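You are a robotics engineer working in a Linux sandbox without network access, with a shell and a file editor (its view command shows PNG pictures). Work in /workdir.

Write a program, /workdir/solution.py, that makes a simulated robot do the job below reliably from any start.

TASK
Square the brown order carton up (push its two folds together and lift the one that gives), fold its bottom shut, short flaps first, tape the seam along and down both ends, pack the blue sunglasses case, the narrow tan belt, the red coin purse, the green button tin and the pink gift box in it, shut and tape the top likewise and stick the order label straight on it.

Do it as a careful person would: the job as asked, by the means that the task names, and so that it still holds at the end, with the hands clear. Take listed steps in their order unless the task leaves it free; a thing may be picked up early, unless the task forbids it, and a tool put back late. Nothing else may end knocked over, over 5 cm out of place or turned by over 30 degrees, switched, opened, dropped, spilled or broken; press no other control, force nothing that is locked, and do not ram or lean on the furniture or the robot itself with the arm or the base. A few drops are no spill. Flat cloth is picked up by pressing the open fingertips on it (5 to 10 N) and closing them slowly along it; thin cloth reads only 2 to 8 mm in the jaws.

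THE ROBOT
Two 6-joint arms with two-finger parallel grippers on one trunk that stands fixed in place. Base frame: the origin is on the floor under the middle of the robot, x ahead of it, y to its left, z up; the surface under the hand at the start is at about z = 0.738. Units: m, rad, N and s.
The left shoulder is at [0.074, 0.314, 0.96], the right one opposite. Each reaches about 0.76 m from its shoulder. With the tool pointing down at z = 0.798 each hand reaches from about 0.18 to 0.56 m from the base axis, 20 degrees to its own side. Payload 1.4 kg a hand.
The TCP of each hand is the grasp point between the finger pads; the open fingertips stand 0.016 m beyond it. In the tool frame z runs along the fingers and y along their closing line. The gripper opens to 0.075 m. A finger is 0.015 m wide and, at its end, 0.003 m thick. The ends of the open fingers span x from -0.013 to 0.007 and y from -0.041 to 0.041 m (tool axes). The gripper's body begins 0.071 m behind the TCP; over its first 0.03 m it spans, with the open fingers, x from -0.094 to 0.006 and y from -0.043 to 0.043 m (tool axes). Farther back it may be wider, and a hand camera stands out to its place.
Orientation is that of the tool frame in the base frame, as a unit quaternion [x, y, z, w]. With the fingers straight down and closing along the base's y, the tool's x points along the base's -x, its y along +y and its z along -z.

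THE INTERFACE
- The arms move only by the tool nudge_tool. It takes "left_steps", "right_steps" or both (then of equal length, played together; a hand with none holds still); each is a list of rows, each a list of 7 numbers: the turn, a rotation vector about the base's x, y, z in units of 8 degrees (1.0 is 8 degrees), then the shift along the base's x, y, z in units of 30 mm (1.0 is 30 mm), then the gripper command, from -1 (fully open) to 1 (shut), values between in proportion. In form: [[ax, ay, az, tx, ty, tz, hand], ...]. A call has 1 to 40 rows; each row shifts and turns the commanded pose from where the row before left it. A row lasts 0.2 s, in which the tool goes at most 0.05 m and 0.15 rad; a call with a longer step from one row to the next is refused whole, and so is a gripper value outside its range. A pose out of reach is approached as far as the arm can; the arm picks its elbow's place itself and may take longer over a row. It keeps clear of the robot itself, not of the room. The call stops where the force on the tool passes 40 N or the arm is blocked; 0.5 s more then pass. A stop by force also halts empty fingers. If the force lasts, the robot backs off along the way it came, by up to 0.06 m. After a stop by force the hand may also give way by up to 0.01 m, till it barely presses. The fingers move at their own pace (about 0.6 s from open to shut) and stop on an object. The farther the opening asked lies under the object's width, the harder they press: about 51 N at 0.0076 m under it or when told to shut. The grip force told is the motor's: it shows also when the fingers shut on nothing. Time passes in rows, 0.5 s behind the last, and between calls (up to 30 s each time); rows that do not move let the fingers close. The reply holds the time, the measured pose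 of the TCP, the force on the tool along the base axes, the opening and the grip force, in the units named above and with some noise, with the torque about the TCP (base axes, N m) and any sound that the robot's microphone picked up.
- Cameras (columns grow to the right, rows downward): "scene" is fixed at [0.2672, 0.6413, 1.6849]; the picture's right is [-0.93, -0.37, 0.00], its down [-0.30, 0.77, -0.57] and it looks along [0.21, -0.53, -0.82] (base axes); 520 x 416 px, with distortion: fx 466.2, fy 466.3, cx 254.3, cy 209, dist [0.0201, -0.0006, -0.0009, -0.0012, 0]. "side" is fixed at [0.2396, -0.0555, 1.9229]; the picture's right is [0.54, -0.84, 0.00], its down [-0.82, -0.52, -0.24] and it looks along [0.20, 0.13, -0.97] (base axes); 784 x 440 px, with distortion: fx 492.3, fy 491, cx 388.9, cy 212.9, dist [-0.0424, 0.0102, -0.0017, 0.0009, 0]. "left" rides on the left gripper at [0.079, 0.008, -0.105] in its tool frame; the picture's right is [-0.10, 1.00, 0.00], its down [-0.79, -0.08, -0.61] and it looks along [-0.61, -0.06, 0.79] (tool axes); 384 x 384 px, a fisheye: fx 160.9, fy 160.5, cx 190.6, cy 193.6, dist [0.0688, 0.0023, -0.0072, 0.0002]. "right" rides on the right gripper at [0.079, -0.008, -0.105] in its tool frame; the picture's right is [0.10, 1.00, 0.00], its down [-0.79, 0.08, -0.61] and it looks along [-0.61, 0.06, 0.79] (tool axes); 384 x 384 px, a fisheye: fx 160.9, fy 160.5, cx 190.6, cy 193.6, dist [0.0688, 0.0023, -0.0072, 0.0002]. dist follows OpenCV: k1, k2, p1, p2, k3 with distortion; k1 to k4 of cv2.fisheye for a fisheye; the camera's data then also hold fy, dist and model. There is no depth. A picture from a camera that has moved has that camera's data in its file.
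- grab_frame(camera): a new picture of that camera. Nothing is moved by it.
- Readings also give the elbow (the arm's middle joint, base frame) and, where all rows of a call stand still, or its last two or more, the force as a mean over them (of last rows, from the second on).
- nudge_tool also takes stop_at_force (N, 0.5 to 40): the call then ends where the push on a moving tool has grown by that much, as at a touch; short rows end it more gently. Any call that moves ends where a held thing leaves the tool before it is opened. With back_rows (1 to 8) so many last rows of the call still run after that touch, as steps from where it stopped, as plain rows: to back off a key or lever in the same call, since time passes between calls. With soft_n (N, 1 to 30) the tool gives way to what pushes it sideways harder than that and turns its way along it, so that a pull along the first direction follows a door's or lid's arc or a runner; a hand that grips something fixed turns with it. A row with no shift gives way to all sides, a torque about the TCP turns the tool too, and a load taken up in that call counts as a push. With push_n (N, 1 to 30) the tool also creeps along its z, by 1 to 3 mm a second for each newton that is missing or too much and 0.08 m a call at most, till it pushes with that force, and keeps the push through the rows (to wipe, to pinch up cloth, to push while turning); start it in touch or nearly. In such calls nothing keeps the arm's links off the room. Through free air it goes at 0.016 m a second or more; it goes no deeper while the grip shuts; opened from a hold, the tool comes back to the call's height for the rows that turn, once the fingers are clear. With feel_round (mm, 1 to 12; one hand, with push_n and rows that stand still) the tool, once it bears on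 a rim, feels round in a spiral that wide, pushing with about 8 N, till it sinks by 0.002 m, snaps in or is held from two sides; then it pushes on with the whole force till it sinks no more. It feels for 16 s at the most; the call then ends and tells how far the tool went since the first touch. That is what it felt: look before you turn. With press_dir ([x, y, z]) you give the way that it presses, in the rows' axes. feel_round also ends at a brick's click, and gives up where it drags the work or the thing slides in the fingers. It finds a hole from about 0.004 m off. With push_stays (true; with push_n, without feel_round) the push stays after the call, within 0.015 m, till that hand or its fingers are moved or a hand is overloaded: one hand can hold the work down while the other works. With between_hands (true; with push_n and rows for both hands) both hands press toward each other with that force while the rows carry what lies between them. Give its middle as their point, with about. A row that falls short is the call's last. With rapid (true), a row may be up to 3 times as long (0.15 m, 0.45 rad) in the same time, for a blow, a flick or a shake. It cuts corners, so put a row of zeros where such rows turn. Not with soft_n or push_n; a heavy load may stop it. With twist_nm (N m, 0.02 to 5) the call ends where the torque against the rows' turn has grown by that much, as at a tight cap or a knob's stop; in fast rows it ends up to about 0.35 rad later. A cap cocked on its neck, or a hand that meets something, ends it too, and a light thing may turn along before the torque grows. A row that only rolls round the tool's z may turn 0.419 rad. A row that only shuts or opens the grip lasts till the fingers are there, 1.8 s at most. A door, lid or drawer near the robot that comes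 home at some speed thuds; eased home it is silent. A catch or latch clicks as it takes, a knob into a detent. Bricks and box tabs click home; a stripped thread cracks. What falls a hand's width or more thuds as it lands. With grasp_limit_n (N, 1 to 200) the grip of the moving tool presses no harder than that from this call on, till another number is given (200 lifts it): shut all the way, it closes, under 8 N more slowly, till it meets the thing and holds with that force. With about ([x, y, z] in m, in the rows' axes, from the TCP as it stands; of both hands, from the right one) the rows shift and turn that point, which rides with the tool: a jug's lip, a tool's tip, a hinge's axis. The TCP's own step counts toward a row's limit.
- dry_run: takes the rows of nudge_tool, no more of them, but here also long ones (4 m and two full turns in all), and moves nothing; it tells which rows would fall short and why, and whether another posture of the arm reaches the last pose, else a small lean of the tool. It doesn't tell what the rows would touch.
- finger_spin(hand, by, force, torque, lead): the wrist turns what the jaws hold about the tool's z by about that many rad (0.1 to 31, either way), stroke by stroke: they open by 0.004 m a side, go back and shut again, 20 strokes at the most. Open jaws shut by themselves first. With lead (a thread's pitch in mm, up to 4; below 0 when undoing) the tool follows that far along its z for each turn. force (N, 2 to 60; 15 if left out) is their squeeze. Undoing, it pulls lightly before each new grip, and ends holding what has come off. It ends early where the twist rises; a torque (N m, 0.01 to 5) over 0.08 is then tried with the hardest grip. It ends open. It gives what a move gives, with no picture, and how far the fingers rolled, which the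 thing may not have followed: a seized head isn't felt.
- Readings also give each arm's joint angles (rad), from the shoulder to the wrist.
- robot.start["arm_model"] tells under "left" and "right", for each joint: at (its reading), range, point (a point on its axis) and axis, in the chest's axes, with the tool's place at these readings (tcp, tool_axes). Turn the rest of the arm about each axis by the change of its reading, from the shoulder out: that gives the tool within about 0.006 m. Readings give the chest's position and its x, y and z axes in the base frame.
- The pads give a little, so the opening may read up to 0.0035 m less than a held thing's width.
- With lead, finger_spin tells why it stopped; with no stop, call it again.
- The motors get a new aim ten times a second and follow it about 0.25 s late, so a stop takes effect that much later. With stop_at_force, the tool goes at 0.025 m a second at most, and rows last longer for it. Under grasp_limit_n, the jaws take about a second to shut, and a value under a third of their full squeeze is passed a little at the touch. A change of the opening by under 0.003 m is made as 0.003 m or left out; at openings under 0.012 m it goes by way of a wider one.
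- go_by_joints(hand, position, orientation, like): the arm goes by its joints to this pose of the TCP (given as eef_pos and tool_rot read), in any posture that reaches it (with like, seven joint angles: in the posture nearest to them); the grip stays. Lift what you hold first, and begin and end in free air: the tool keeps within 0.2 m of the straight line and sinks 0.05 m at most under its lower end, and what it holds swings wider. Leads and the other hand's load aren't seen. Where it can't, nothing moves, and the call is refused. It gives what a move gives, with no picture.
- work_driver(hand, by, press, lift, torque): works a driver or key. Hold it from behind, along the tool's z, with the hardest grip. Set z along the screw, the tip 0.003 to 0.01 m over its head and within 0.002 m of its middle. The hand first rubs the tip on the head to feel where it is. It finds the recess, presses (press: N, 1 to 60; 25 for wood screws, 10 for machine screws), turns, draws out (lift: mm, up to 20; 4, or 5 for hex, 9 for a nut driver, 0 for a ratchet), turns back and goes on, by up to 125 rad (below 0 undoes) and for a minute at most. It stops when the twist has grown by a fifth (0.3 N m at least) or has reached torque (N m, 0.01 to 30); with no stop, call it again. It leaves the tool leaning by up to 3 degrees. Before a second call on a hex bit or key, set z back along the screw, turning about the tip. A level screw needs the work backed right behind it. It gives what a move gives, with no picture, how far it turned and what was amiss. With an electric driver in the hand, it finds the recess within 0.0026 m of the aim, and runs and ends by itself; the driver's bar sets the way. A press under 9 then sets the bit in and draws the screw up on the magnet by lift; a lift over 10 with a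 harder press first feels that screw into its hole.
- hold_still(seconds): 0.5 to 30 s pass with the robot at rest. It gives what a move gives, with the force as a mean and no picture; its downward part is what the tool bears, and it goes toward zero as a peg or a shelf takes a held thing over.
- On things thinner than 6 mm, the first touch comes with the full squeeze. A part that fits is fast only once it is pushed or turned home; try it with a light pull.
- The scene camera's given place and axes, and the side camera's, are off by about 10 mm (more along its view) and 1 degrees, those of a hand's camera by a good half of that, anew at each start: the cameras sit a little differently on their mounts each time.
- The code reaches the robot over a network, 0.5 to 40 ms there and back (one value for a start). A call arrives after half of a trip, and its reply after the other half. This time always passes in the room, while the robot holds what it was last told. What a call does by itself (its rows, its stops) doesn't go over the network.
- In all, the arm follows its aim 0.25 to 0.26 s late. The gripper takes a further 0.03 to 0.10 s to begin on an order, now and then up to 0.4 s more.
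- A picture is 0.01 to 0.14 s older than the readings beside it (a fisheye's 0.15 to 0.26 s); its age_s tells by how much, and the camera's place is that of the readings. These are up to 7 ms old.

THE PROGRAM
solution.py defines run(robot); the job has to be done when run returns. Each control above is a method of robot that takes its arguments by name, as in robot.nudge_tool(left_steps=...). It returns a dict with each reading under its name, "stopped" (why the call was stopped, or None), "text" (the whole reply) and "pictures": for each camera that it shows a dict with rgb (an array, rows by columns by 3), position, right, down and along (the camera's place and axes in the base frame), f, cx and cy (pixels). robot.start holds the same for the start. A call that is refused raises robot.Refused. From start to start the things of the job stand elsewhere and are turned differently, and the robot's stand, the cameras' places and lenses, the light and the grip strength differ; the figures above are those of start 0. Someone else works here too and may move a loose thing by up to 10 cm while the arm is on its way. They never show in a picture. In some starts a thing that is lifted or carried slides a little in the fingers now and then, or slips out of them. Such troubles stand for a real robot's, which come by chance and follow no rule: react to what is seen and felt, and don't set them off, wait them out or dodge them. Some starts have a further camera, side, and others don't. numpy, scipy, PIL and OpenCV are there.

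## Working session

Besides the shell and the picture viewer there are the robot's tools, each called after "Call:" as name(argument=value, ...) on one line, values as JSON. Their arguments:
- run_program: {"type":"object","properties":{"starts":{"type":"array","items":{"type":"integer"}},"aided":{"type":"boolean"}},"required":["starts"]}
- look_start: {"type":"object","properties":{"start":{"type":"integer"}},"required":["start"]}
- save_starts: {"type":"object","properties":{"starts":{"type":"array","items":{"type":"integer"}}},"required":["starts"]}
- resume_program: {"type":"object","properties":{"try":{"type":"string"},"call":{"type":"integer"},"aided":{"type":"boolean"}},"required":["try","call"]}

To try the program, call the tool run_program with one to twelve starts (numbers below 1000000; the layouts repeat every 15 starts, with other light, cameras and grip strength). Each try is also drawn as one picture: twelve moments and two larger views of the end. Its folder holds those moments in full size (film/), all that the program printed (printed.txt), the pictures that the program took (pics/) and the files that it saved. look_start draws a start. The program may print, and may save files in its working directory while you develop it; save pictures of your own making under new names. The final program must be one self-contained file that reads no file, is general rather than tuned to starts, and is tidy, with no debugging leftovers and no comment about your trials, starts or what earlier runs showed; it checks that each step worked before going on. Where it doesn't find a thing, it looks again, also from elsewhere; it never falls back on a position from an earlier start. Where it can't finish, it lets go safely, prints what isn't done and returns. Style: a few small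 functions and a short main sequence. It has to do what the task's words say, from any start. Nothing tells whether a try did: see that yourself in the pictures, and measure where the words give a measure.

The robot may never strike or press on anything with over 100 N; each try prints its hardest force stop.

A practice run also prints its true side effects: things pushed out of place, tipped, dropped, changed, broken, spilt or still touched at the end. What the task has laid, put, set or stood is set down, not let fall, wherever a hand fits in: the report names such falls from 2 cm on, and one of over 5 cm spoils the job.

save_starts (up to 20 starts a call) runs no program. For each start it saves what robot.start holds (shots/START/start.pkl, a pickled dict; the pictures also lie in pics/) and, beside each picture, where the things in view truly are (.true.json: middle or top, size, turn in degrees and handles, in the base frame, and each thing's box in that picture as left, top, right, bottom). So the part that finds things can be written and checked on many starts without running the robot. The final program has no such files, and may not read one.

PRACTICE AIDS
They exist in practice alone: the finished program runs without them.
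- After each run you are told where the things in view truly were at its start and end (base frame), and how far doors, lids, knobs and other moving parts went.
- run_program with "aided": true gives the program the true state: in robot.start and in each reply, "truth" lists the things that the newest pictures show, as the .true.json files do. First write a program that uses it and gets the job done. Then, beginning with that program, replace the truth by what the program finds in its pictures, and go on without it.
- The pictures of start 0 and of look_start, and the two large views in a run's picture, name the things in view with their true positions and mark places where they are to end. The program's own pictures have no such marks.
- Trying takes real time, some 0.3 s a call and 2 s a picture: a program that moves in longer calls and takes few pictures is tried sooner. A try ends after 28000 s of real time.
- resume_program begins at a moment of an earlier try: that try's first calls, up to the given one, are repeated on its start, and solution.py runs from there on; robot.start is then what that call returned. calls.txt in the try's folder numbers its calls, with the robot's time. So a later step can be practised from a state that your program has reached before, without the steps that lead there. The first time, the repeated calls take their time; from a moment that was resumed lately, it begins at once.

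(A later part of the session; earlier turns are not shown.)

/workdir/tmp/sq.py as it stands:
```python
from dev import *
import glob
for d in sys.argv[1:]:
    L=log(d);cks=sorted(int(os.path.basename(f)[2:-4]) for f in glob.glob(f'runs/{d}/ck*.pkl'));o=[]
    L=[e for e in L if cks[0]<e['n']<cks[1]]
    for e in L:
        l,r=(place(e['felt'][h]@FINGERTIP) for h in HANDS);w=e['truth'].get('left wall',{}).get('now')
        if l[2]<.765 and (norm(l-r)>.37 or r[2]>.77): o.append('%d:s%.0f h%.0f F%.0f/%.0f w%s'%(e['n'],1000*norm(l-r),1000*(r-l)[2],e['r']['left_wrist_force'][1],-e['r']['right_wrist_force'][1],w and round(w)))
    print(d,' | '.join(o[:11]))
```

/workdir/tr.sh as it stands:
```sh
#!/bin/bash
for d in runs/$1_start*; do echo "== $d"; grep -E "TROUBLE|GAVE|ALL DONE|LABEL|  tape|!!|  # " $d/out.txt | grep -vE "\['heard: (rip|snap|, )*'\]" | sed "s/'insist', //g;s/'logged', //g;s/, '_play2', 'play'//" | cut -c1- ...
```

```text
truly, at the start (base frame, m): brown order carton middle [0.434, 0.142, 0.734], turned -60.0 degrees; blue sunglasses case middle [0.417, 0.552, 0.753], turned 114.0 degrees; brown order carton inside top [0.395, 0.119, 0.82], turned -60.0 degrees; narrow tan belt middle [0.359, 0.475, 0.75], turned 111.0 degrees; red coin purse middle [0.482, 0.62, 0.748], turned 116.0 degrees; green button tin middle [0.322, 0.568, 0.747], turned 131.0 degrees; pink gift box middle [0.517, 0.532, 0.751], turned 105.0 degrees; order label middle [0.477, -0.394, 0.807], turned -98.0 degrees; brown order carton front bottom flap middle [0.353, 0.095, 0.734], turned to 0.0 degrees (shut 90.0, open 0.0); brown order carton left bottom flap middle [0.339, 0.127, 0.74], turned to 0.0 degrees (shut 90.0, open 0.0); brown order carton back bottom flap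 middle [0.439, -0.052, 0.743], turned to 0.0 degrees (shut 90.0, open 0.0); cream picking tray middle [0.42, 0.553, 0.738], turned 111.0 degrees; brown order carton left wall middle [0.416, 0.172, 0.74], turned to 2.0 degrees (shut 90.0, open 0.0); brown order carton right bottom flap middle [0.46, -0.08, 0.737], turned to -0.0 degrees (shut 90.0, open 0.0); brown order carton left top flap middle [0.494, 0.218, 0.74], turned to 0.0 degrees (shut 90.0, open 0.0); brown order carton back wall middle [0.52, -0.004, 0.743], turned to 178.0 degrees (shut 90.0, open 0.0)
truly, at the end (base frame, m): brown order carton middle [0.529, 0.044, 0.784], turned -87.0 degrees; blue sunglasses case middle [0.486, 0.008, 0.756], turned 92.0 degrees; narrow tan belt middle [0.408, -0.023, 0.753], turned 37.0 degrees; red coin purse middle [0.482, 0.007, 0.785], turned -87.0 degrees; green button tin middle [0.406, -0.028, 0.778], turned 38.0 degrees; pink gift box middle [0.405, 0.035, 0.75], turned 94.0 degrees; order label middle [0.401, 0.033, 0.837], turned 2.0 degrees; label feeder middle [0.502, -0.398, 0.769], turned -98.0 degrees; red tape gun middle [0.418, -0.25, 0.761], turned 2.0 degrees; cream picking tray middle [0.425, 0.555, 0.738], turned 111.0 degrees; brown order carton right wall middle [0.448, -0.085, 0.784], turned to 87.7 degrees (shut 90.0, open 0.0); brown order carton right top flap middle [0.445, -0.042, 0.831], turned to 90.0 degrees (shut 90.0, open 0.0); brown order carton left wall middle [0.437, 0.158, 0.784], turned to 87.7 degrees (shut 90.0, open 0.0); brown order carton left top flap middle [0.441, 0.115, 0.828], turned to 93.4 degrees (shut 90.0, open 0.0)
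truly, parts that move: brown order carton front bottom flap turns from 90 (shut) to 0 (open) degrees: 0 at the start, 0 to 90.4 on the way, 90 at the end; brown order carton left bottom flap turns from 90 (shut) to 0 (open) degrees: 0 at the start, 0 to 153 on the way, 89.7 at the end; brown order carton back bottom flap turns from 90 (shut) to 0 (open) degrees: 0 at the start, 0 to 90.3 on the way, 90 at the end; brown order carton left wall turns from 90 (shut) to 0 (open) degrees: 2 at the start, 2 to 135 on the way, 87.7 at the end; brown order carton right bottom flap turns from 90 (shut) to 0 (open) degrees: -0 at the start, -0 to 149.3 on the way, 89.7 at the end; brown order carton left top flap turns from 90 (shut) to 0 (open) degrees: 0 at the start, 0 to 153.5 on the way, 93.4 at the end; brown order carton back wall turns from 90 (shut) to 0 (open) degrees: 178 at the start, 45 to 178 on the way, 92.3 at the end; brown order carton front top flap turns from 90 (shut) to 0 (open) degrees: 0 at the start, -0.9 to 90.3 on the way, 90.2 at the end

start 71: the program ran to its end; ended at 1417 s after 759 calls; force stops 0; side effects: none; picture: runs/093_start71/film.png
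truly, at the start (base frame, m): brown order carton middle [0.486, 0.133, 0.751], turned -70.0 degrees; blue sunglasses case middle [0.595, 0.466, 0.77], turned -68.0 degrees; brown order carton inside top [0.444, 0.117, 0.837], turned -70.0 degrees; narrow tan belt middle [0.657, 0.54, 0.767], turned -71.0 degrees; red coin purse middle [0.527, 0.401, 0.765], turned -66.0 degrees; green button tin middle [0.689, 0.446, 0.764], turned -51.0 degrees; pink gift box middle [0.496, 0.491, 0.768], turned -77.0 degrees; order label middle [0.613, -0.443, 0.824], turned -55.0 degrees; brown order carton back bottom flap middle [0.457, -0.059, 0.76], turned to 0.0 degrees (shut 90.0, open 0.0); brown order carton front bottom flap middle [0.398, 0.101, 0.751], turned to 0.0 degrees (shut 90.0, open 0.0); brown order carton left bottom flap middle [0.39, 0.135, 0.757], turned to 0.0 degrees (shut 90.0, open 0.0); brown order carton back wall middle [0.545, -0.027, 0.76], turned to 178.0 degrees (shut 90.0, open 0.0); brown order carton left wall middle [0.474, 0.166, 0.757], turned to 2.0 degrees (shut 90.0, open 0.0); red tape gun middle [0.541, -0.241, 0.778], turned -1.0 degrees; brown order carton back top flap middle [0.633, 0.006, 0.76], turned to 0.0 degrees (shut 90.0, open 0.0); brown order carton front top flap middle [0.574, 0.165, 0.751], turned to 0.0 degrees (shut 90.0, open 0.0)
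truly, at the end (base frame, m): brown order carton middle [0.534, 0.005, 0.801], turned -95.0 degrees; blue sunglasses case middle [0.487, -0.02, 0.773], turned -100.0 degrees; brown order carton inside top [0.448, 0.013, 0.757], turned -95.0 degrees; narrow tan belt middle [0.402, -0.041, 0.77], turned -143.0 degrees; red coin purse middle [0.485, -0.033, 0.802], turned 85.0 degrees; green button tin middle [0.4, -0.046, 0.795], turned -157.0 degrees; pink gift box middle [0.404, 0.021, 0.767], turned -88.0 degrees; order label middle [0.406, 0.011, 0.854], turned -3.0 degrees; brown order carton left wall middle [0.459, 0.131, 0.801], turned to 87.8 degrees (shut 90.0, open 0.0); brown order carton left top flap middle [0.456, 0.088, 0.848], turned to 89.9 degrees (shut 90.0, open 0.0); cream picking tray middle [0.591, 0.464, 0.755], turned -72.0 degrees; label feeder middle [0.635, -0.428, 0.786], turned -55.0 degrees
truly, parts that move: brown order carton back bottom flap turns from 90 (shut) to 0 (open) degrees: 0 at the start, 0 to 90.4 on the way, 90 at the end; brown order carton front bottom flap turns from 90 (shut) to 0 (open) degrees: 0 at the start, 0 to 90.4 on the way, 90 at the end; brown order carton left bottom flap turns from 90 (shut) to 0 (open) degrees: 0 at the start, 0 to 153.2 on the way, 89.7 at the end; brown order carton back wall turns from 90 (shut) to 0 (open) degrees: 178 at the start, 45 to 178 on the way, 92.2 at the end; brown order carton left wall turns from 90 (shut) to 0 (open) degrees: 2 at the start, 2 to 135 on the way, 87.8 at the end; brown order carton back top flap turns from 90 (shut) to 0 (open) degrees: 0 at the start, -0.9 to 90.3 on the way, 90.2 at the end; brown order carton front top flap turns from 90 (shut)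 to 0 (open) degrees: 0 at the start, -0.8 to 90.1 on the way, 90 at the end; brown order carton left top flap turns from 90 (shut) to 0 (open) degrees: 0 at the start, 0 to 148 on the way, 89.9 at the end

start 72: the program ran to its end; ended at 1352 s after 742 calls; force stops 0; side effects: none; picture: runs/093_start72/film.png
truly, at the start (base frame, m): blue sunglasses case middle [0.452, 0.455, 0.768], turned 134.0 degrees; brown order carton inside top [0.352, 0.151, 0.835], turned -95.0 degrees; narrow tan belt middle [0.423, 0.364, 0.765], turned 131.0 degrees; red coin purse middle [0.49, 0.542, 0.763], turned 136.0 degrees; green button tin middle [0.357, 0.439, 0.762], turned 151.0 degrees; pink gift box middle [0.553, 0.471, 0.766], turned 125.0 degrees; order label middle [0.39, -0.423, 0.822], turned -95.0 degrees; brown order carton back bottom flap middle [0.289, -0.014, 0.758], turned to 0.0 degrees (shut 90.0, open 0.0); brown order carton back wall middle [0.383, -0.022, 0.758], turned to 178.0 degrees (shut 90.0, open 0.0); brown order carton front bottom flap middle [0.303, 0.155, 0.748], turned to 0.0 degrees (shut 90.0, open 0.0); brown order carton left bottom flap middle [0.309, 0.19, 0.755], turned to 0.0 degrees (shut 90.0, open 0.0); brown order carton left wall middle [0.399, 0.183, 0.755], turned to 2.0 degrees (shut 90.0, open 0.0); brown order carton back top flap middle [0.476, -0.029, 0.758], turned to 0.0 degrees (shut 90.0, open 0.0); brown order carton right top flap middle [0.47, -0.064, 0.751], turned to -0.0 degrees (shut 90.0, open 0.0); brown order carton front top flap middle [0.49, 0.14, 0.748], turned to 0.0 degrees (shut 90.0, open 0.0); brown order carton left top flap middle [0.489, 0.176, 0.755], turned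 to 0.0 degrees (shut 90.0, open 0.0)
truly, at the end (base frame, m): brown order carton middle [0.526, 0.0, 0.799], turned -93.0 degrees; blue sunglasses case middle [0.482, -0.031, 0.77], turned 84.0 degrees; narrow tan belt middle [0.398, -0.054, 0.768], turned 46.0 degrees; red coin purse middle [0.477, -0.033, 0.8], turned 84.0 degrees; green button tin middle [0.396, -0.06, 0.793], turned -52.0 degrees; pink gift box middle [0.394, 0.008, 0.765], turned -93.0 degrees; order label middle [0.395, 0.002, 0.852], turned -2.0 degrees; cream picking tray middle [0.454, 0.457, 0.753], turned 131.0 degrees; label feeder middle [0.415, -0.425, 0.784], turned -94.0 degrees; brown order carton left wall middle [0.446, 0.124, 0.799], turned to 88.0 degrees (shut 90.0, open 0.0); red tape gun middle [0.385, -0.265, 0.776], turned -3.0 degrees; brown order carton left top flap middle [0.445, 0.081, 0.845], turned to 90.7 degrees (shut 90.0, open 0.0)
truly, parts that move: brown order carton back bottom flap turns from 90 (shut) to 0 (open) degrees: 0 at the start, 0 to 90.4 on the way, 90 at the end; brown order carton back wall turns from 90 (shut) to 0 (open) degrees: 178 at the start, 45 to 178 on the way, 92 at the end; brown order carton front bottom flap turns from 90 (shut) to 0 (open) degrees: 0 at the start, 0 to 90.4 on the way, 90 at the end; brown order carton left bottom flap turns from 90 (shut) to 0 (open) degrees: 0 at the start, 0 to 153 on the way, 89.7 at the end; brown order carton left wall turns from 90 (shut) to 0 (open) degrees: 2 at the start, 2 to 135 on the way, 88 at the end; brown order carton back top flap turns from 90 (shut) to 0 (open) degrees: 0 at the start, -0.3 to 90.3 on the way, 90.2 at the end; brown order carton right top flap turns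 from 90 (shut) to 0 (open) degrees: -0 at the start, -4.5 to 112.6 on the way, 89.9 at the end; brown order carton front top flap turns from 90 (shut) to 0 (open) degrees: 0 at the start, -0.1 to 90.3 on the way, 90.2 at the end

start 73: the program ran to its end; ended at 789 s after 451 calls; force stops 0; side effects: ord tray was pushed out of place; picture: runs/093_start73/film.png
truly, at the start (base frame, m): brown order carton middle [0.527, 0.122, 0.75], turned -92.0 degrees; blue sunglasses case middle [0.588, 0.422, 0.769], turned 101.0 degrees; brown order carton inside top [0.482, 0.123, 0.837], turned -92.0 degrees; narrow tan belt middle [0.514, 0.36, 0.766], turned 98.0 degrees; red coin purse middle [0.667, 0.474, 0.764], turned 103.0 degrees; green button tin middle [0.499, 0.459, 0.764], turned 118.0 degrees; pink gift box middle [0.681, 0.38, 0.767], turned 92.0 degrees; order label middle [0.55, -0.449, 0.823], turned -92.0 degrees; brown order carton back bottom flap middle [0.428, -0.045, 0.76], turned to 0.0 degrees (shut 90.0, open 0.0); brown order carton right bottom flap middle [0.431, -0.081, 0.753], turned to -0.0 degrees (shut 90.0, open 0.0); brown order carton front bottom flap middle [0.433, 0.124, 0.75], turned to 0.0 degrees (shut 90.0, open 0.0); brown order carton left bottom flap middle [0.438, 0.159, 0.757], turned to 0.0 degrees (shut 90.0, open 0.0); brown order carton back wall middle [0.522, -0.048, 0.76], turned to 178.0 degrees (shut 90.0, open 0.0); brown order carton left wall middle [0.527, 0.157, 0.757], turned to 2.0 degrees (shut 90.0, open 0.0); brown order carton back top flap middle [0.616, -0.05, 0.76], turned to 0.0 degrees (shut 90.0, open 0.0); brown order carton front top flap middle [0.62, 0.119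, 0.75], turned to 0.0 degrees (shut 90.0, open 0.0)
truly, at the end (base frame, m): brown order carton middle [0.529, 0.033, 0.801], turned -88.0 degrees; blue sunglasses case middle [0.48, -0.003, 0.773], turned -90.0 degrees; brown order carton inside top [0.442, 0.029, 0.756], turned -88.0 degrees; narrow tan belt middle [0.418, 0.249, 0.766], turned 100.0 degrees; red coin purse middle [0.568, 0.367, 0.764], turned 105.0 degrees; green button tin middle [0.4, 0.347, 0.764], turned 120.0 degrees; pink gift box middle [0.584, 0.273, 0.767], turned 94.0 degrees; order label middle [0.55, -0.449, 0.823], turned -92.0 degrees; brown order carton back top flap middle [0.357, 0.02, 0.894], turned to 1.3 degrees (shut 90.0, open 0.0); brown order carton left top flap middle [0.437, 0.148, 0.891], turned to 0.1 degrees (shut 90.0, open 0.0); brown order carton front top flap middle [0.529, 0.033, 0.894], turned to -0.6 degrees (shut 90.0, open 0.0); brown order carton right top flap middle [0.448, -0.096, 0.891], turned to -0.2 degrees (shut 90.0, open 0.0); brown order carton back wall middle [0.356, 0.02, 0.801], turned to 91.9 degrees (shut 90.0, open 0.0); brown order carton left wall middle [0.437, 0.148, 0.801], turned to 88.1 degrees (shut 90.0, open 0.0); brown order carton right wall middle [0.447, -0.096, 0.801], turned to 88.1 degrees (shut 90.0, open 0.0); brown order carton back bottom flap middle [0.399, 0.022, 0.75], turned to 90.3 degrees (shut 90.0, open 0.0)
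truly, parts that move: brown order carton back bottom flap turns from 90 (shut) to 0 (open) degrees: 0 at the start, 0 to 90.4 on the way, 90.3 at the end; brown order carton right bottom flap turns from 90 (shut) to 0 (open) degrees: -0 at the start, -0 to 154.7 on the way, 90 at the end; brown order carton front bottom flap turns from 90 (shut) to 0 (open) degrees: 0 at the start, 0 to 90.4 on the way, 90.3 at the end; brown order carton left bottom flap turns from 90 (shut) to 0 (open) degrees: 0 at the start, 0 to 156.1 on the way, 90 at the end; brown order carton back wall turns from 90 (shut) to 0 (open) degrees: 178 at the start, 45 to 178 on the way, 91.9 at the end; brown order carton left wall turns from 90 (shut) to 0 (open) degrees: 2 at the start, 2 to 135 on the way, 88.1 at the end; brown order carton back top flap turns from 90 (shut) to 0 (open) degrees: 0 at the start, -0.3 to 2.2 on the way, 1.3 at the end; brown order carton front top flap turns from 90 (shut) to 0 (open) degrees: 0 at the start, -0.6 to 2.2 on the way, -0.6 at the end

start 76: the program ran to its end; ended at 1376 s after 760 calls; force stops 0; side effects: none; picture: runs/093_start76/film.png
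truly, at the start (base frame, m): blue sunglasses case middle [0.58, 0.315, 0.769], turned 55.0 degrees; brown order carton inside top [0.419, 0.014, 0.836], turned -122.0 degrees; narrow tan belt middle [0.485, 0.326, 0.766], turned 52.0 degrees; red coin purse middle [0.672, 0.293, 0.764], turned 57.0 degrees; green button tin middle [0.547, 0.405, 0.763], turned 72.0 degrees; pink gift box middle [0.614, 0.218, 0.767], turned 46.0 degrees; order label middle [0.454, -0.646, 0.823], turned -74.0 degrees; brown order carton back bottom flap middle [0.288, -0.104, 0.759], turned to 0.0 degrees (shut 90.0, open 0.0); brown order carton back wall middle [0.368, -0.154, 0.759], turned to 178.0 degrees (shut 90.0, open 0.0); brown order carton right bottom flap middle [0.273, -0.136, 0.752], turned to -0.0 degrees (shut 90.0, open 0.0); brown order carton back top flap middle [0.447, -0.203, 0.759], turned to 0.0 degrees (shut 90.0, open 0.0); brown order carton front bottom flap middle [0.378, 0.04, 0.749], turned to 0.0 degrees (shut 90.0, open 0.0); brown order carton left bottom flap middle [0.4, 0.068, 0.756], turned to 0.0 degrees (shut 90.0, open 0.0); brown order carton left wall middle [0.476, 0.02, 0.756], turned to 2.0 degrees (shut 90.0, open 0.0); brown order carton front top flap middle [0.537, -0.059, 0.749], turned to 0.0 degrees (shut 90.0, open 0.0); brown order carton left top flap middle [0.552, -0.027, 0.756], turned to 0.0 degrees (shut 90.0, open 0.0)
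truly, at the end (base frame, m): brown order carton middle [0.529, 0.025, 0.8], turned -89.0 degrees; blue sunglasses case middle [0.485, -0.005, 0.772], turned -90.0 degrees; brown order carton inside top [0.442, 0.025, 0.755], turned -89.0 degrees; narrow tan belt middle [0.406, -0.035, 0.769], turned -119.0 degrees; red coin purse middle [0.49, -0.013, 0.801], turned -90.0 degrees; green button tin middle [0.406, -0.04, 0.794], turned -8.0 degrees; pink gift box middle [0.408, 0.027, 0.766], turned -89.0 degrees; order label middle [0.402, 0.017, 0.853], turned 3.0 degrees; red tape gun middle [0.379, -0.451, 0.777], turned -12.0 degrees; label feeder middle [0.479, -0.639, 0.785], turned -74.0 degrees; brown order carton right wall middle [0.443, -0.1, 0.8], turned to 87.7 degrees (shut 90.0, open 0.0); brown order carton right top flap middle [0.441, -0.057, 0.847], turned to 90.0 degrees (shut 90.0, open 0.0); brown order carton left wall middle [0.44, 0.143, 0.8], turned to 87.7 degrees (shut 90.0, open 0.0); brown order carton left top flap middle [0.443, 0.1, 0.844], turned to 93.7 degrees (shut 90.0, open 0.0); cream picking tray middle [0.585, 0.314, 0.754], turned 50.0 degrees
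truly, parts that move: brown order carton back bottom flap turns from 90 (shut) to 0 (open) degrees: 0 at the start, 0 to 90.4 on the way, 90 at the end; brown order carton back wall turns from 90 (shut) to 0 (open) degrees: 178 at the start, 45 to 178 on the way, 92.3 at the end; brown order carton right bottom flap turns from 90 (shut) to 0 (open) degrees: -0 at the start, -0 to 155.5 on the way, 89.7 at the end; brown order carton back top flap turns from 90 (shut) to 0 (open) degrees: 0 at the start, -0.2 to 90.3 on the way, 90.3 at the end; brown order carton front bottom flap turns from 90 (shut) to 0 (open) degrees: 0 at the start, 0 to 90.4 on the way, 90 at the end; brown order carton left bottom flap turns from 90 (shut) to 0 (open) degrees: 0 at the start, 0 to 156.4 on the way, 89.7 at the end; brown order carton left wall turns from 90 (shut) to 0 (open) degrees: 2 at the start, 2 to 135 on the way, 87.7 at the end; brown order carton front top flap turns from 90 (shut) to 0 (open) degrees: 0 at the start, -0.7 to 90.3 on the way, 90.2 at the end

start 78: the program ran to its end; ended at 1340 s after 752 calls; force stops 0; side effects: none; picture: runs/093_start78/film.png
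truly, at the start (base frame, m): brown order carton middle [0.477, 0.017, 0.733], turned -99.0 degrees; blue sunglasses case middle [0.559, 0.337, 0.752], turned -46.0 degrees; brown order carton inside top [0.433, 0.024, 0.82], turned -99.0 degrees; narrow tan belt middle [0.588, 0.429, 0.749], turned -49.0 degrees; red coin purse middle [0.521, 0.25, 0.747], turned -44.0 degrees; green button tin middle [0.654, 0.354, 0.747], turned -29.0 degrees; pink gift box middle [0.458, 0.322, 0.75], turned -55.0 degrees; order label middle [0.363, -0.558, 0.806], turned -117.0 degrees; brown order carton back bottom flap middle [0.358, -0.136, 0.743], turned to 0.0 degrees (shut 90.0, open 0.0); brown order carton right bottom flap middle [0.357, -0.171, 0.736], turned to -0.0 degrees (shut 90.0, open 0.0); brown order carton front bottom flap middle [0.384, 0.032, 0.733], turned to 0.0 degrees (shut 90.0, open 0.0); brown order carton left bottom flap middle [0.394, 0.066, 0.74], turned to 0.0 degrees (shut 90.0, open 0.0); brown order carton back wall middle [0.451, -0.151, 0.743], turned to 178.0 degrees (shut 90.0, open 0.0); brown order carton left wall middle [0.483, 0.052, 0.74], turned to 2.0 degrees (shut 90.0, open 0.0); brown order carton back top flap middle [0.544, -0.165, 0.743], turned to 0.0 degrees (shut 90.0, open 0.0); brown order carton front top flap middle [0.57, 0.003, 0.733], turned to 0.0 degrees (shut 90.0, open 0.0)
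truly, at the end (base frame, m): brown order carton middle [0.542, 0.0, 0.783], turned -92.0 degrees; blue sunglasses case middle [0.493, -0.029, 0.755], turned -93.0 degrees; brown order carton inside top [0.455, 0.003, 0.739], turned -92.0 degrees; narrow tan belt middle [0.413, -0.056, 0.752], turned -117.0 degrees; red coin purse middle [0.492, -0.033, 0.784], turned -91.0 degrees; green button tin middle [0.408, -0.056, 0.778], turned -104.0 degrees; pink gift box middle [0.42, 0.008, 0.75], turned -90.0 degrees; order label middle [0.41, 0.001, 0.836], turned -2.0 degrees; label feeder middle [0.386, -0.569, 0.769], turned -117.0 degrees; red tape gun middle [0.433, -0.397, 0.76], turned -6.0 degrees
truly, parts that move: brown order carton back bottom flap turns from 90 (shut) to 0 (open) degrees: 0 at the start, 0 to 90.4 on the way, 90 at the end; brown order carton right bottom flap turns from 90 (shut) to 0 (open) degrees: -0 at the start, -0 to 155.8 on the way, 89.7 at the end; brown order carton front bottom flap turns from 90 (shut) to 0 (open) degrees: 0 at the start, 0 to 90.4 on the way, 90 at the end; brown order carton left bottom flap turns from 90 (shut) to 0 (open) degrees: 0 at the start, 0 to 156.6 on the way, 89.7 at the end; brown order carton back wall turns from 90 (shut) to 0 (open) degrees: 178 at the start, 45.9 to 178 on the way, 92.1 at the end; brown order carton left wall turns from 90 (shut) to 0 (open) degrees: 2 at the start, 2 to 134.1 on the way, 87.9 at the end; brown order carton back top flap turns from 90 (shut) to 0 (open) degrees: 0 at the start, -0.6 to 90.3 on the way, 90.3 at the end; brown order carton front top flap turns from 90 (shut) to 0 (open) degrees: 0 at the start, -0.3 to 90.3 on the way, 90.2 at the end

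start 81: the program ran to its end; ended at 1695 s after 934 calls; force stops 0; side effects: none; picture: runs/093_start81/film.png
truly, at the start (base frame, m): brown order carton middle [0.425, 0.238, 0.751], turned -64.0 degrees; blue sunglasses case middle [0.5, 0.589, 0.77], turned 24.0 degrees; brown order carton inside top [0.385, 0.218, 0.838], turned -64.0 degrees; narrow tan belt middle [0.423, 0.647, 0.767], turned 21.0 degrees; red coin purse middle [0.568, 0.524, 0.765], turned 26.0 degrees; green button tin middle [0.516, 0.684, 0.765], turned 41.0 degrees; pink gift box middle [0.48, 0.489, 0.769], turned 15.0 degrees; order label middle [0.55, -0.355, 0.825], turned -52.0 degrees; brown order carton back bottom flap middle [0.415, 0.044, 0.761], turned to 0.0 degrees (shut 90.0, open 0.0); brown order carton front bottom flap middle [0.34, 0.197, 0.751], turned to 0.0 degrees (shut 90.0, open 0.0); brown order carton left bottom flap middle [0.329, 0.23, 0.758], turned to 0.0 degrees (shut 90.0, open 0.0); brown order carton back wall middle [0.499, 0.085, 0.761], turned to 178.0 degrees (shut 90.0, open 0.0); brown order carton left wall middle [0.409, 0.269, 0.758], turned to 2.0 degrees (shut 90.0, open 0.0); red tape gun middle [0.505, -0.184, 0.778], turned 6.0 degrees; brown order carton back top flap middle [0.584, 0.126, 0.761], turned to 0.0 degrees (shut 90.0, open 0.0); cream picking tray middle [0.501, 0.587, 0.755], turned 21.0 degrees
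truly, at the end (base frame, m): brown order carton middle [0.531, 0.038, 0.802], turned -84.0 degrees; blue sunglasses case middle [0.499, 0.0, 0.774], turned -75.0 degrees; narrow tan belt middle [0.409, -0.032, 0.771], turned -126.0 degrees; red coin purse middle [0.46, -0.046, 0.782], turned -77.0 degrees; green button tin middle [0.409, -0.086, 0.783], turned -174.0 degrees; pink gift box middle [0.39, 0.016, 0.768], turned -71.0 degrees; order label middle [0.404, 0.016, 0.855], turned 5.0 degrees; cream picking tray middle [0.497, 0.592, 0.755], turned 22.0 degrees; brown order carton left wall middle [0.431, 0.146, 0.802], turned to 87.8 degrees (shut 90.0, open 0.0); brown order carton left top flap middle [0.438, 0.104, 0.846], turned to 93.3 degrees (shut 90.0, open 0.0); label feeder middle [0.57, -0.339, 0.787], turned -52.0 degrees
truly, parts that move: brown order carton back bottom flap turns from 90 (shut) to 0 (open) degrees: 0 at the start, 0 to 90.4 on the way, 89.9 at the end; brown order carton front bottom flap turns from 90 (shut) to 0 (open) degrees: 0 at the start, 0 to 90.4 on the way, 89.9 at the end; brown order carton left bottom flap turns from 90 (shut) to 0 (open) degrees: 0 at the start, 0 to 153.3 on the way, 89.7 at the end; brown order carton back wall turns from 90 (shut) to 0 (open) degrees: 178 at the start, 45 to 178 on the way, 92.2 at the end; brown order carton left wall turns from 90 (shut) to 0 (open) degrees: 2 at the start, 2 to 135 on the way, 87.8 at the end; brown order carton back top flap turns from 90 (shut) to 0 (open) degrees: 0 at the start, -0.5 to 90.3 on the way, 90.1 at the end; brown order carton left top flap turns from 90 (shut) to 0 (open) degrees: 0 at the start, 0 to 155.4 on the way, 93.3 at the end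; brown order carton front top flap turns from 90 (shut) to 0 (open) degrees: 0 at the start, -0.4 to 90.2 on the way, 90 at the end

start 79: the program ran to its end; ended at 1364 s after 747 calls; force stops 0; side effects: none; picture: runs/093_start79/film.png
truly, at the start (base frame, m): blue sunglasses case middle [0.521, 0.509, 0.768], turned -55.0 degrees; brown order carton inside top [0.467, 0.159, 0.835], turned -95.0 degrees; narrow tan belt middle [0.565, 0.595, 0.765], turned -58.0 degrees; red coin purse middle [0.47, 0.43, 0.763], turned -53.0 degrees; green button tin middle [0.617, 0.51, 0.762], turned -38.0 degrees; pink gift box middle [0.419, 0.51, 0.766], turned -64.0 degrees; order label middle [0.549, -0.458, 0.822], turned -74.0 degrees; brown order carton back bottom flap middle [0.403, -0.006, 0.759], turned to 0.0 degrees (shut 90.0, open 0.0); brown order carton right bottom flap middle [0.404, -0.041, 0.752], turned to -0.0 degrees (shut 90.0, open 0.0); brown order carton back wall middle [0.497, -0.014, 0.759], turned to 178.0 degrees (shut 90.0, open 0.0); brown order carton front bottom flap middle [0.418, 0.163, 0.749], turned to 0.0 degrees (shut 90.0, open 0.0); brown order carton left bottom flap middle [0.425, 0.198, 0.756], turned to 0.0 degrees (shut 90.0, open 0.0); brown order carton left wall middle [0.514, 0.19, 0.756], turned to 2.0 degrees (shut 90.0, open 0.0); brown order carton back top flap middle [0.59, -0.022, 0.759], turned to 0.0 degrees (shut 90.0, open 0.0); red tape gun middle [0.488, -0.281, 0.776], turned 3.0 degrees; cream picking tray middle [0.519, 0.508, 0.753], turned -58.0 degrees
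truly, at the end (base frame, m): brown order carton middle [0.529, 0.019, 0.799], turned -92.0 degrees; blue sunglasses case middle [0.482, -0.017, 0.771], turned -92.0 degrees; brown order carton inside top [0.442, 0.022, 0.755], turned -92.0 degrees; narrow tan belt middle [0.4, -0.04, 0.768], turned -113.0 degrees; red coin purse middle [0.482, -0.023, 0.8], turned -95.0 degrees; green button tin middle [0.397, -0.042, 0.794], turned -142.0 degrees; pink gift box middle [0.404, 0.023, 0.766], turned -90.0 degrees; order label middle [0.401, 0.017, 0.852], turned -3.0 degrees; cream picking tray middle [0.517, 0.511, 0.753], turned -57.0 degrees; red tape gun middle [0.483, -0.286, 0.776], turned 3.0 degrees; label feeder middle [0.574, -0.451, 0.784], turned -74.0 degrees; brown order carton left wall middle [0.447, 0.141, 0.799], turned to 87.7 degrees (shut 90.0, open 0.0); brown order carton left top flap middle [0.447, 0.098, 0.844], turned to 92.4 degrees (shut 90.0, open 0.0)
truly, parts that move: brown order carton back bottom flap turns from 90 (shut) to 0 (open) degrees: 0 at the start, 0 to 90.4 on the way, 90 at the end; brown order carton right bottom flap turns from 90 (shut) to 0 (open) degrees: -0 at the start, -0 to 152.9 on the way, 89.7 at the end; brown order carton back wall turns from 90 (shut) to 0 (open) degrees: 178 at the start, 45 to 178 on the way, 92.3 at the end; brown order carton front bottom flap turns from 90 (shut) to 0 (open) degrees: 0 at the start, 0 to 90.3 on the way, 90 at the end; brown order carton left bottom flap turns from 90 (shut) to 0 (open) degrees: 0 at the start, 0 to 151.3 on the way, 89.7 at the end; brown order carton left wall turns from 90 (shut) to 0 (open) degrees: 2 at the start, 2 to 135 on the way, 87.7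 at the end; brown order carton back top flap turns from 90 (shut) to 0 (open) degrees: 0 at the start, -0.4 to 90.5 on the way, 90.2 at the end; brown order carton left top flap turns from 90 (shut) to 0 (open) degrees: 0 at the start, 0 to 152 on the way, 92.4 at the end

start 74: the program ran to its end; ended at 1292 s after 713 calls; force stops 0; side effects: none; picture: runs/093_start74/film.png
truly, at the start (base frame, m): blue sunglasses case middle [0.502, 0.279, 0.758], turned 86.0 degrees; brown order carton inside top [0.423, 0.012, 0.826], turned -114.0 degrees; narrow tan belt middle [0.414, 0.24, 0.755], turned 83.0 degrees; red coin purse middle [0.592, 0.307, 0.753], turned 88.0 degrees; green button tin middle [0.427, 0.339, 0.753], turned 103.0 degrees; pink gift box middle [0.58, 0.213, 0.757], turned 77.0 degrees; order label middle [0.471, -0.57, 0.813], turned -86.0 degrees; red tape gun middle [0.457, -0.401, 0.766], turned -7.0 degrees; label feeder middle [0.496, -0.568, 0.775], turned -86.0 degrees; brown order carton right top flap middle [0.464, -0.23, 0.742], turned to -0.0 degrees (shut 90.0, open 0.0); brown order carton right wall middle [0.382, -0.194, 0.742], turned to 2.0 degrees (shut 90.0, open 0.0); brown order carton back top flap middle [0.482, -0.199, 0.749], turned to 0.0 degrees (shut 90.0, open 0.0); brown order carton back wall middle [0.396, -0.162, 0.749], turned to 178.0 degrees (shut 90.0, open 0.0); brown order carton right bottom flap middle [0.299, -0.158, 0.742], turned to -0.0 degrees (shut 90.0, open 0.0); brown order carton back bottom flap middle [0.31, -0.124, 0.749], turned to 0.0 degrees (shut 90.0, open 0.0); cream picking tray middle [0.504, 0.278, 0.743], turned 83.0 degrees
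truly, at the end (base frame, m): brown order carton middle [0.54, -0.001, 0.79], turned -92.0 degrees; blue sunglasses case middle [0.493, -0.033, 0.761], turned 87.0 degrees; brown order carton inside top [0.453, 0.002, 0.745], turned -92.0 degrees; narrow tan belt middle [0.411, -0.05, 0.759], turned 64.0 degrees; red coin purse middle [0.492, -0.036, 0.791], turned -86.0 degrees; green button tin middle [0.408, -0.064, 0.784], turned -87.0 degrees; pink gift box middle [0.414, 0.008, 0.756], turned 88.0 degrees; order label middle [0.414, 0.0, 0.842], turned 0.0 degrees; red tape gun middle [0.457, -0.402, 0.766], turned -6.0 degrees; label feeder middle [0.496, -0.568, 0.775], turned -86.0 degrees; cream picking tray middle [0.504, 0.278, 0.743], turned 83.0 degrees; brown order carton right wall middle [0.448, -0.122, 0.79], turned to 88.0 degrees (shut 90.0, open 0.0)
truly, parts that move: brown order carton right top flap turns from 90 (shut) to 0 (open) degrees: -0 at the start, -4.6 to 112.6 on the way, 89.9 at the end; brown order carton right wall turns from 90 (shut) to 0 (open) degrees: 2 at the start, 2 to 90.1 on the way, 88 at the end; brown order carton back top flap turns from 90 (shut) to 0 (open) degrees: 0 at the start, -0.3 to 90.3 on the way, 90.2 at the end; brown order carton back wall turns from 90 (shut) to 0 (open) degrees: 178 at the start, 45 to 178 on the way, 92 at the end; brown order carton right bottom flap turns from 90 (shut) to 0 (open) degrees: -0 at the start, -0 to 153 on the way, 89.7 at the end; brown order carton back bottom flap turns from 90 (shut) to 0 (open) degrees: 0 at the start, 0 to 90.4 on the way, 90 at the end; brown order carton left bottom flap turns from 90 (shut) to 0 (open) degrees: 0 at the start, 0 to 152.6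 on the way, 89.7 at the end; brown order carton left wall turns from 90 (shut) to 0 (open) degrees: 2 at the start, 2 to 135 on the way, 88 at the end
```

```bash
cd /workdir; cp -r src old/src_093; ./tr.sh 093 200
```

```text
== runs/093_start67
  tape [1.   1.   0.97 1.  ]
  tape [1. 1. 1. 1.]
LABEL [ 1. 46.  1.] yaw 0 tilt 0 [0.835, 0.836]
ALL DONE
== runs/093_start68
  tape [1.   1.   0.86 1.  ]
  # 460 ['the left forearm leant on something, up to 6 N']
  tape [1.   1.   0.86 1.  ]
LABEL [ 4. 43. -0.] yaw -1 tilt 0 [0.843, 0.844]
ALL DONE
== runs/093_start69
TROUBLE 77 the folds do not give ['square_up']
TROUBLE 235 the right hand finds no free way ['use_gun', 'take_gun', 'lift_gun', 'take', 'reach', '_go2', 'go']
GAVE UP 
== runs/093_start70
  tape [0.69 1.   0.83 1.  ]
  tape [1.  1.  0.9 1. ]
LABEL [-1. 42.  1.] yaw -2 tilt 0 [0.836, 0.837]
ALL DONE
== runs/093_start71
  tape [1. 1. 1. 1.]
  # 460 ['the left forearm leant on something, up to 5 N']
  tape [0.76 1.   0.9  1.  ]
LABEL [-2. 41.  1.] yaw 1 tilt 0 [0.853, 0.854]
ALL DONE
== runs/093_start72
  tape [1.   1.   0.79 1.  ]
  # 386 ['stopped in row 6 (left hand): the held thing left the tool; the commanded pose is now the measured one']
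TROUBLE 386 a move was stopped: stopped in row 6 (left hand): the held thing left the tool; the commanded pose is now the measured one ['pack', 'move', '_play2']
  tape [1.  1.  0.9 1. ]
LABEL [-2. 44.  1.] yaw 0 tilt 0 [0.851, 0.852]
ALL DONE
== runs/093_start73
  tape [1. 1. 1. 1.]
TROUBLE 427 the left hand finds no free way ['pack', 'take', 'reach', '_go2', 'go']
GAVE UP the left hand finds no free way
== runs/093_start74
  tape [1. 1. 1. 1.]
LABEL [-0. 39. -0.] yaw 1 tilt 0 [0.842, 0.843]
ALL DONE
== runs/093_start76
  tape [1. 1. 1. 1.]
LABEL [-3. 40.  1.] yaw 2 tilt 0 [0.852, 0.853]
ALL DONE
== runs/093_start78
  tape [1. 1. 1. 1.]
LABEL [ 0. 45.  1.] yaw -1 tilt 0 [0.836, 0.836]
ALL DONE
== runs/093_start79
  tape [1.   1.   0.86 1.  ]
  tape [1.   1.   0.97 1.  ]
LABEL [-3. 41.  1.] yaw -2 tilt 0 [0.852, 0.852]
ALL DONE
== runs/093_start81
  tape [0.41 0.67 0.83 1.  ]
TROUBLE 322 the tape has gaps ['tape_shut']
  tape [1.   1.   0.83 1.  ]
  # 874 ['heard: thud']
  tape [1.   1.   0.86 1.  ]
LABEL [-3. 42.  1.] yaw -3 tilt 0 [0.854, 0.855]
ALL DONE
```

```bash
cd /workdir && ./py tmp/sq.py 093_start{67..74} 093_start{76,78,79,81} | cut -c1-330; sed -n '/STEP 5/,$p' runs/093_start69/out.txt | cut -c1-200 | head -14;  sed -n '/STEP 7/,$p' runs/093_start73/out.txt | cut -c1-200 | head -32
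```

```text
093_start67 53:s437 h-1 F0/-0 w2 | 54:s409 h-1 F4/3 w2 | 55:s407 h-1 F7/4 w2 | 56:s406 h25 F6/4 w2 | 57:s403 h26 F10/12 w2 | 58:s397 h26 F18/15 w11 | 59:s395 h28 F20/20 w12 | 60:s391 h27 F24/24 w12 | 61:s401 h49 F7/6 w18 | 62:s393 h90 F6/6 w30 | 63:s371 h124 F2/4 w50
093_start68 53:s438 h-1 F-0/0 w2 | 54:s411 h2 F4/2 w2 | 55:s408 h2 F4/6 w2 | 56:s407 h29 F7/3 w2 | 57:s403 h31 F13/10 w2 | 58:s400 h31 F17/15 w2 | 59:s395 h33 F22/20 w12 | 60:s392 h34 F24/25 w13 | 61:s401 h53 F9/7 w18 | 62:s395 h94 F6/6 w28 | 63:s372 h126 F3/6 w50
093_start69 65:s442 h-3 F0/-1 w2 | 66:s416 h-1 F7/5 w2 | 67:s414 h-1 F8/6 w2 | 68:s413 h26 F9/5 w2 | 69:s410 h27 F15/13 w2 | 70:s406 h27 F18/15 w2 | 71:s404 h28 F24/21 w2 | 72:s401 h29 F30/26 w2 | 73:s410 h50 F9/8 w2 | 74:s409 h90 F9/11 w2 | 75:s408 h130 F9/15 w2
093_start70 65:s439 h-2 F0/-0 w2 | 66:s413 h3 F4/3 w2 | 67:s410 h3 F6/6 w2 | 68:s410 h28 F10/5 w2 | 69:s406 h30 F15/11 w2 | 70:s401 h31 F17/17 w12 | 71:s397 h32 F22/19 w12 | 72:s394 h33 F26/23 w12 | 73:s404 h52 F7/6 w18 | 74:s391 h93 F2/7 w35 | 75:s374 h127 F4/6 w50
093_start71 53:s438 h1 F-0/-0 w2 | 54:s411 h3 F5/2 w2 | 55:s408 h3 F5/4 w2 | 56:s407 h28 F6/5 w2 | 57:s403 h31 F10/10 w2 | 58:s399 h31 F17/14 w2 | 59:s396 h32 F21/20 w2 | 60:s392 h33 F25/24 w12 | 61:s402 h54 F5/5 w18 | 62:s395 h95 F5/7 w29 | 63:s373 h127 F3/6 w50
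093_start72 53:s439 h-1 F-2/-0 w2 | 54:s409 h3 F2/2 w2 | 55:s406 h2 F3/5 w2 | 56:s406 h30 F4/4 w2 | 57:s402 h31 F9/9 w2 | 58:s397 h32 F17/17 w11 | 59:s394 h32 F19/19 w12 | 60:s391 h33 F21/24 w12 | 61:s401 h53 F7/6 w17 | 62:s401 h94 F6/8 w17 | 63:s375 h127 F2/5 w49
093_start73 53:s438 h-1 F-0/1 w2 | 54:s412 h1 F8/0 w2 | 55:s407 h0 F10/2 w2 | 56:s406 h28 F11/3 w2 | 57:s402 h29 F16/6 w2 | 58:s398 h30 F20/13 w2 | 59:s395 h31 F24/20 w2 | 60:s390 h31 F28/21 w12 | 61:s402 h51 F7/5 w17 | 62:s400 h93 F6/8 w20 | 63:s372 h125 F4/5 w50
093_start74 53:s439 h-1 F0/-0 w2 | 54:s412 h2 F3/2 w2 | 55:s410 h1 F4/5 w2 | 56:s409 h27 F6/4 w2 | 57:s406 h28 F12/10 w2 | 58:s401 h28 F16/16 w11 | 59:s398 h30 F20/20 w12 | 60:s395 h29 F25/25 w12 | 61:s404 h52 F6/7 w18 | 62:s396 h92 F4/6 w30 | 63:s375 h125 F4/4 w49
093_start76 53:s437 h-4 F-0/0 w2 | 54:s410 h-0 F2/1 w2 | 55:s408 h-0 F5/4 w2 | 56:s407 h27 F7/3 w2 | 57:s403 h27 F10/10 w2 | 58:s399 h27 F16/16 w11 | 59:s396 h28 F19/19 w12 | 60:s393 h28 F24/23 w12 | 61:s401 h51 F6/5 w18 | 62:s393 h90 F5/5 w31 | 63:s372 h125 F4/6 w50
093_start78 53:s438 h-1 F-0/0 w2 | 54:s408 h1 F6/-0 w2 | 55:s405 h1 F5/3 w2 | 56:s404 h27 F7/3 w2 | 57:s400 h28 F12/8 w2 | 58:s396 h28 F19/14 w2 | 59:s394 h28 F22/16 w6 | 60:s389 h29 F25/22 w12 | 61:s400 h52 F4/4 w14 | 62:s397 h91 F5/8 w17 | 63:s370 h123 F4/4 w48
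093_start79 53:s439 h-2 F-1/-0 w2 | 54:s417 h3 F7/4 w2 | 55:s415 h3 F6/6 w2 | 56:s414 h30 F8/5 w2 | 57:s411 h31 F14/11 w2 | 58:s407 h31 F16/15 w2 | 59:s402 h32 F21/19 w12 | 60:s399 h33 F28/24 w13 | 61:s408 h54 F7/7 w19 | 62:s395 h95 F6/7 w35 | 63:s378 h128 F4/6 w51
093_start81 65:s438 h2 F-0/-1 w2 | 66:s416 h5 F5/4 w2 | 67:s410 h5 F3/6 w2 | 68:s410 h29 F6/5 w2 | 69:s406 h31 F10/9 w2 | 70:s401 h33 F18/17 w11 | 71:s398 h34 F18/18 w12 | 72:s395 h35 F24/25 w12 | 73:s405 h54 F4/6 w18 | 74:s400 h96 F7/8 w34 | 75:s387 h127 F9/8 w46
STEP 5 taping the bottom
  see 229 carton 0.68  [0.44  0.018] 160 skew 2 moved 2 err [-1  1  0] [0. 0. 2.]
  see 235 tape gun 0.76  [ 0.315 -0.317] -4  moved 3 err [-5 -2  0] [0.  0.  0.6]
  WHY goal right room 0.31  ['body #51 -28'] all -28 | from right room 0.60  [] all 60
TROUBLE 235 the right hand finds no free way ['use_gun', 'take_gun', 'lift_gun', 'take', 'reach', '_go2', 'go']
235   state L[1 1 2] R[-1  0  0] | bbf=51 fbf=53 lbf=91 lw=87 rbf=92 [0.418, -0.062, 0.871] -22.0 90 
Trying again: the right hand finds no free way.
  see 242 carton 0.68  [0.441 0.019] 160 skew 1 moved 1 err [-1  2  0] [0.  0.  2.3]
  see 248 tape gun 0.81  [ 0.315 -0.316] -4  moved 1 err [-5 -1  0] [0.  0.  0.3]
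  WHY goal right room 0.31  ['body #51 -28'] all -28 | from right room 0.60  [] all 62
TROUBLE 248 the right hand finds no free way ['use_gun', 'take_gun', 'lift_gun', 'take', 'reach', '_go2', 'go']
248   state L[-1  0 -2] R[0 0 1] | bbf=51 fbf=53 lbf=91 lw=87 rbf=92 [0.418, -0.062, 0.871] -22.0 90 
Trying again: the right hand finds no free way.
  see 255 carton 0.67  [0.442 0.02 ] 160 skew 1 moved 1 err [0 3 0] [0.  0.  1.6]
STEP 7 fetching the tray
  see 374 tray 0.78  [0.601 0.413] 98  moved 4 err [-5  2  0] [0.  0.  1.6]
  see 374 sunglasses case 0.88  [0.6   0.412] 100  moved 2 err [-3  0  0] [0.  0.  1.2]
  see 374 belt 0.92  [0.522 0.351] 28  moved 101 err [-5 -1  0] [0.  0.  1.9]
  see 374 coin purse 0.94  [0.679 0.464] 102  moved 93 err [-4  2  0] [0.  0.  0.6]
  see 374 button tin 0.85  [0.509 0.452] 154  moved 100 err [-6  0 -1] [0.  0.  1.8]
  see 374 gift box 0.82  [0.69  0.369] 90  moved 99 err [-5  2  0] [ 0.   0.  -0.5]
  [0.77]  [0.75]  see 377 tray 0.74  [0.602 0.413] 97  moved 1 err [-4  1  0] [0.  0.  0.9]
  see 391 tray 0.41 NO [0.493 0.305] 98  moved 0 err [-12   0   0] [ 0.   0.  -0.4]
  see 400 tray 0.67  [0.499 0.303] 99  moved 7 err [-5 -2  0] [0.  0.  1.3]
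  see 400 sunglasses case 0.89  [0.498 0.304] 102  moved 2 err [-4 -1  0] [0.  0.  1.2]
  see 400 belt 0.76  [0.508 0.12 ] 140  moved 183 err [  80 -124    0] [0.  0.  1.9]
  see 400 coin purse 0.95  [0.575 0.356] 104  moved 93 err [-6 -1  0] [0.  0.  0.8]
  see 400 button tin 0.87  [0.407 0.34 ] 35  moved 99 err [-5 -3 -1] [0.  0.  1.8]
  see 400 gift box 0.90  [0.589 0.263] 94  moved 98 err [-5  0  0] [0.  0.  2.3]
400 DONE fetch_tray L[-2  0  0] R[0 0 1] | fbf=90 lbf=91 lw=88 [0.529, 0.033, 0.801] -88.0 90 
CK 400 t=672
STEP 8 packing the sunglasses case
  see 406 sunglasses case 0.87  [0.5   0.309] 102  moved 5 err [-2  4  0] [0.  0.  0.8]
  [0.97]  [0.97]  see 409 sunglasses case 0.87  [0.498 0.31 ] 102  moved 2 err [-3  5  0] [0.  0.  0.9]
  see 418 carton 0.76  [0.445 0.016] 88 skew -4 moved 3 err [ 0 -5 -1] [-0.   0.  -3.7]
421 DONE pack L[-1  1 -1] R[-1 -1  0] | lw=88 rbf=90 [0.529, 0.033, 0.801] -88.0 90 
    case[-32 -36  16] t0
CK 421 t=717
STEP 9 packing the belt
  see 427 belt 0.68  [0.381 0.115] 154  moved 127 err [ -47 -129    0] [0.  0.  1.5]
  WHY goal left room 0.86  ['carton #23 -10'] all -10 | from left room 0.48  [] all 35
TROUBLE 427 the left hand finds no free way ['pack', 'take', 'reach', '_go2', 'go']
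427   state L[-1  1  0] R[ 0 -1  1] | bbf=90 lbf=90 lw=88 [0.529, 0.033, 0.801] -88.0 90 
Trying again: the left hand finds no free way.
  see 435 belt 0.67  [0.377 0.115] 172  moved 4 err [ -50 -130    0] [0.  0.  1.4]
  WHY goal left room -0.07 [0.6 0.8 1.3 1.4 1.8 2.1] ['carton #43 -10'] all -10 | from left room 0.24  [] all 28
```

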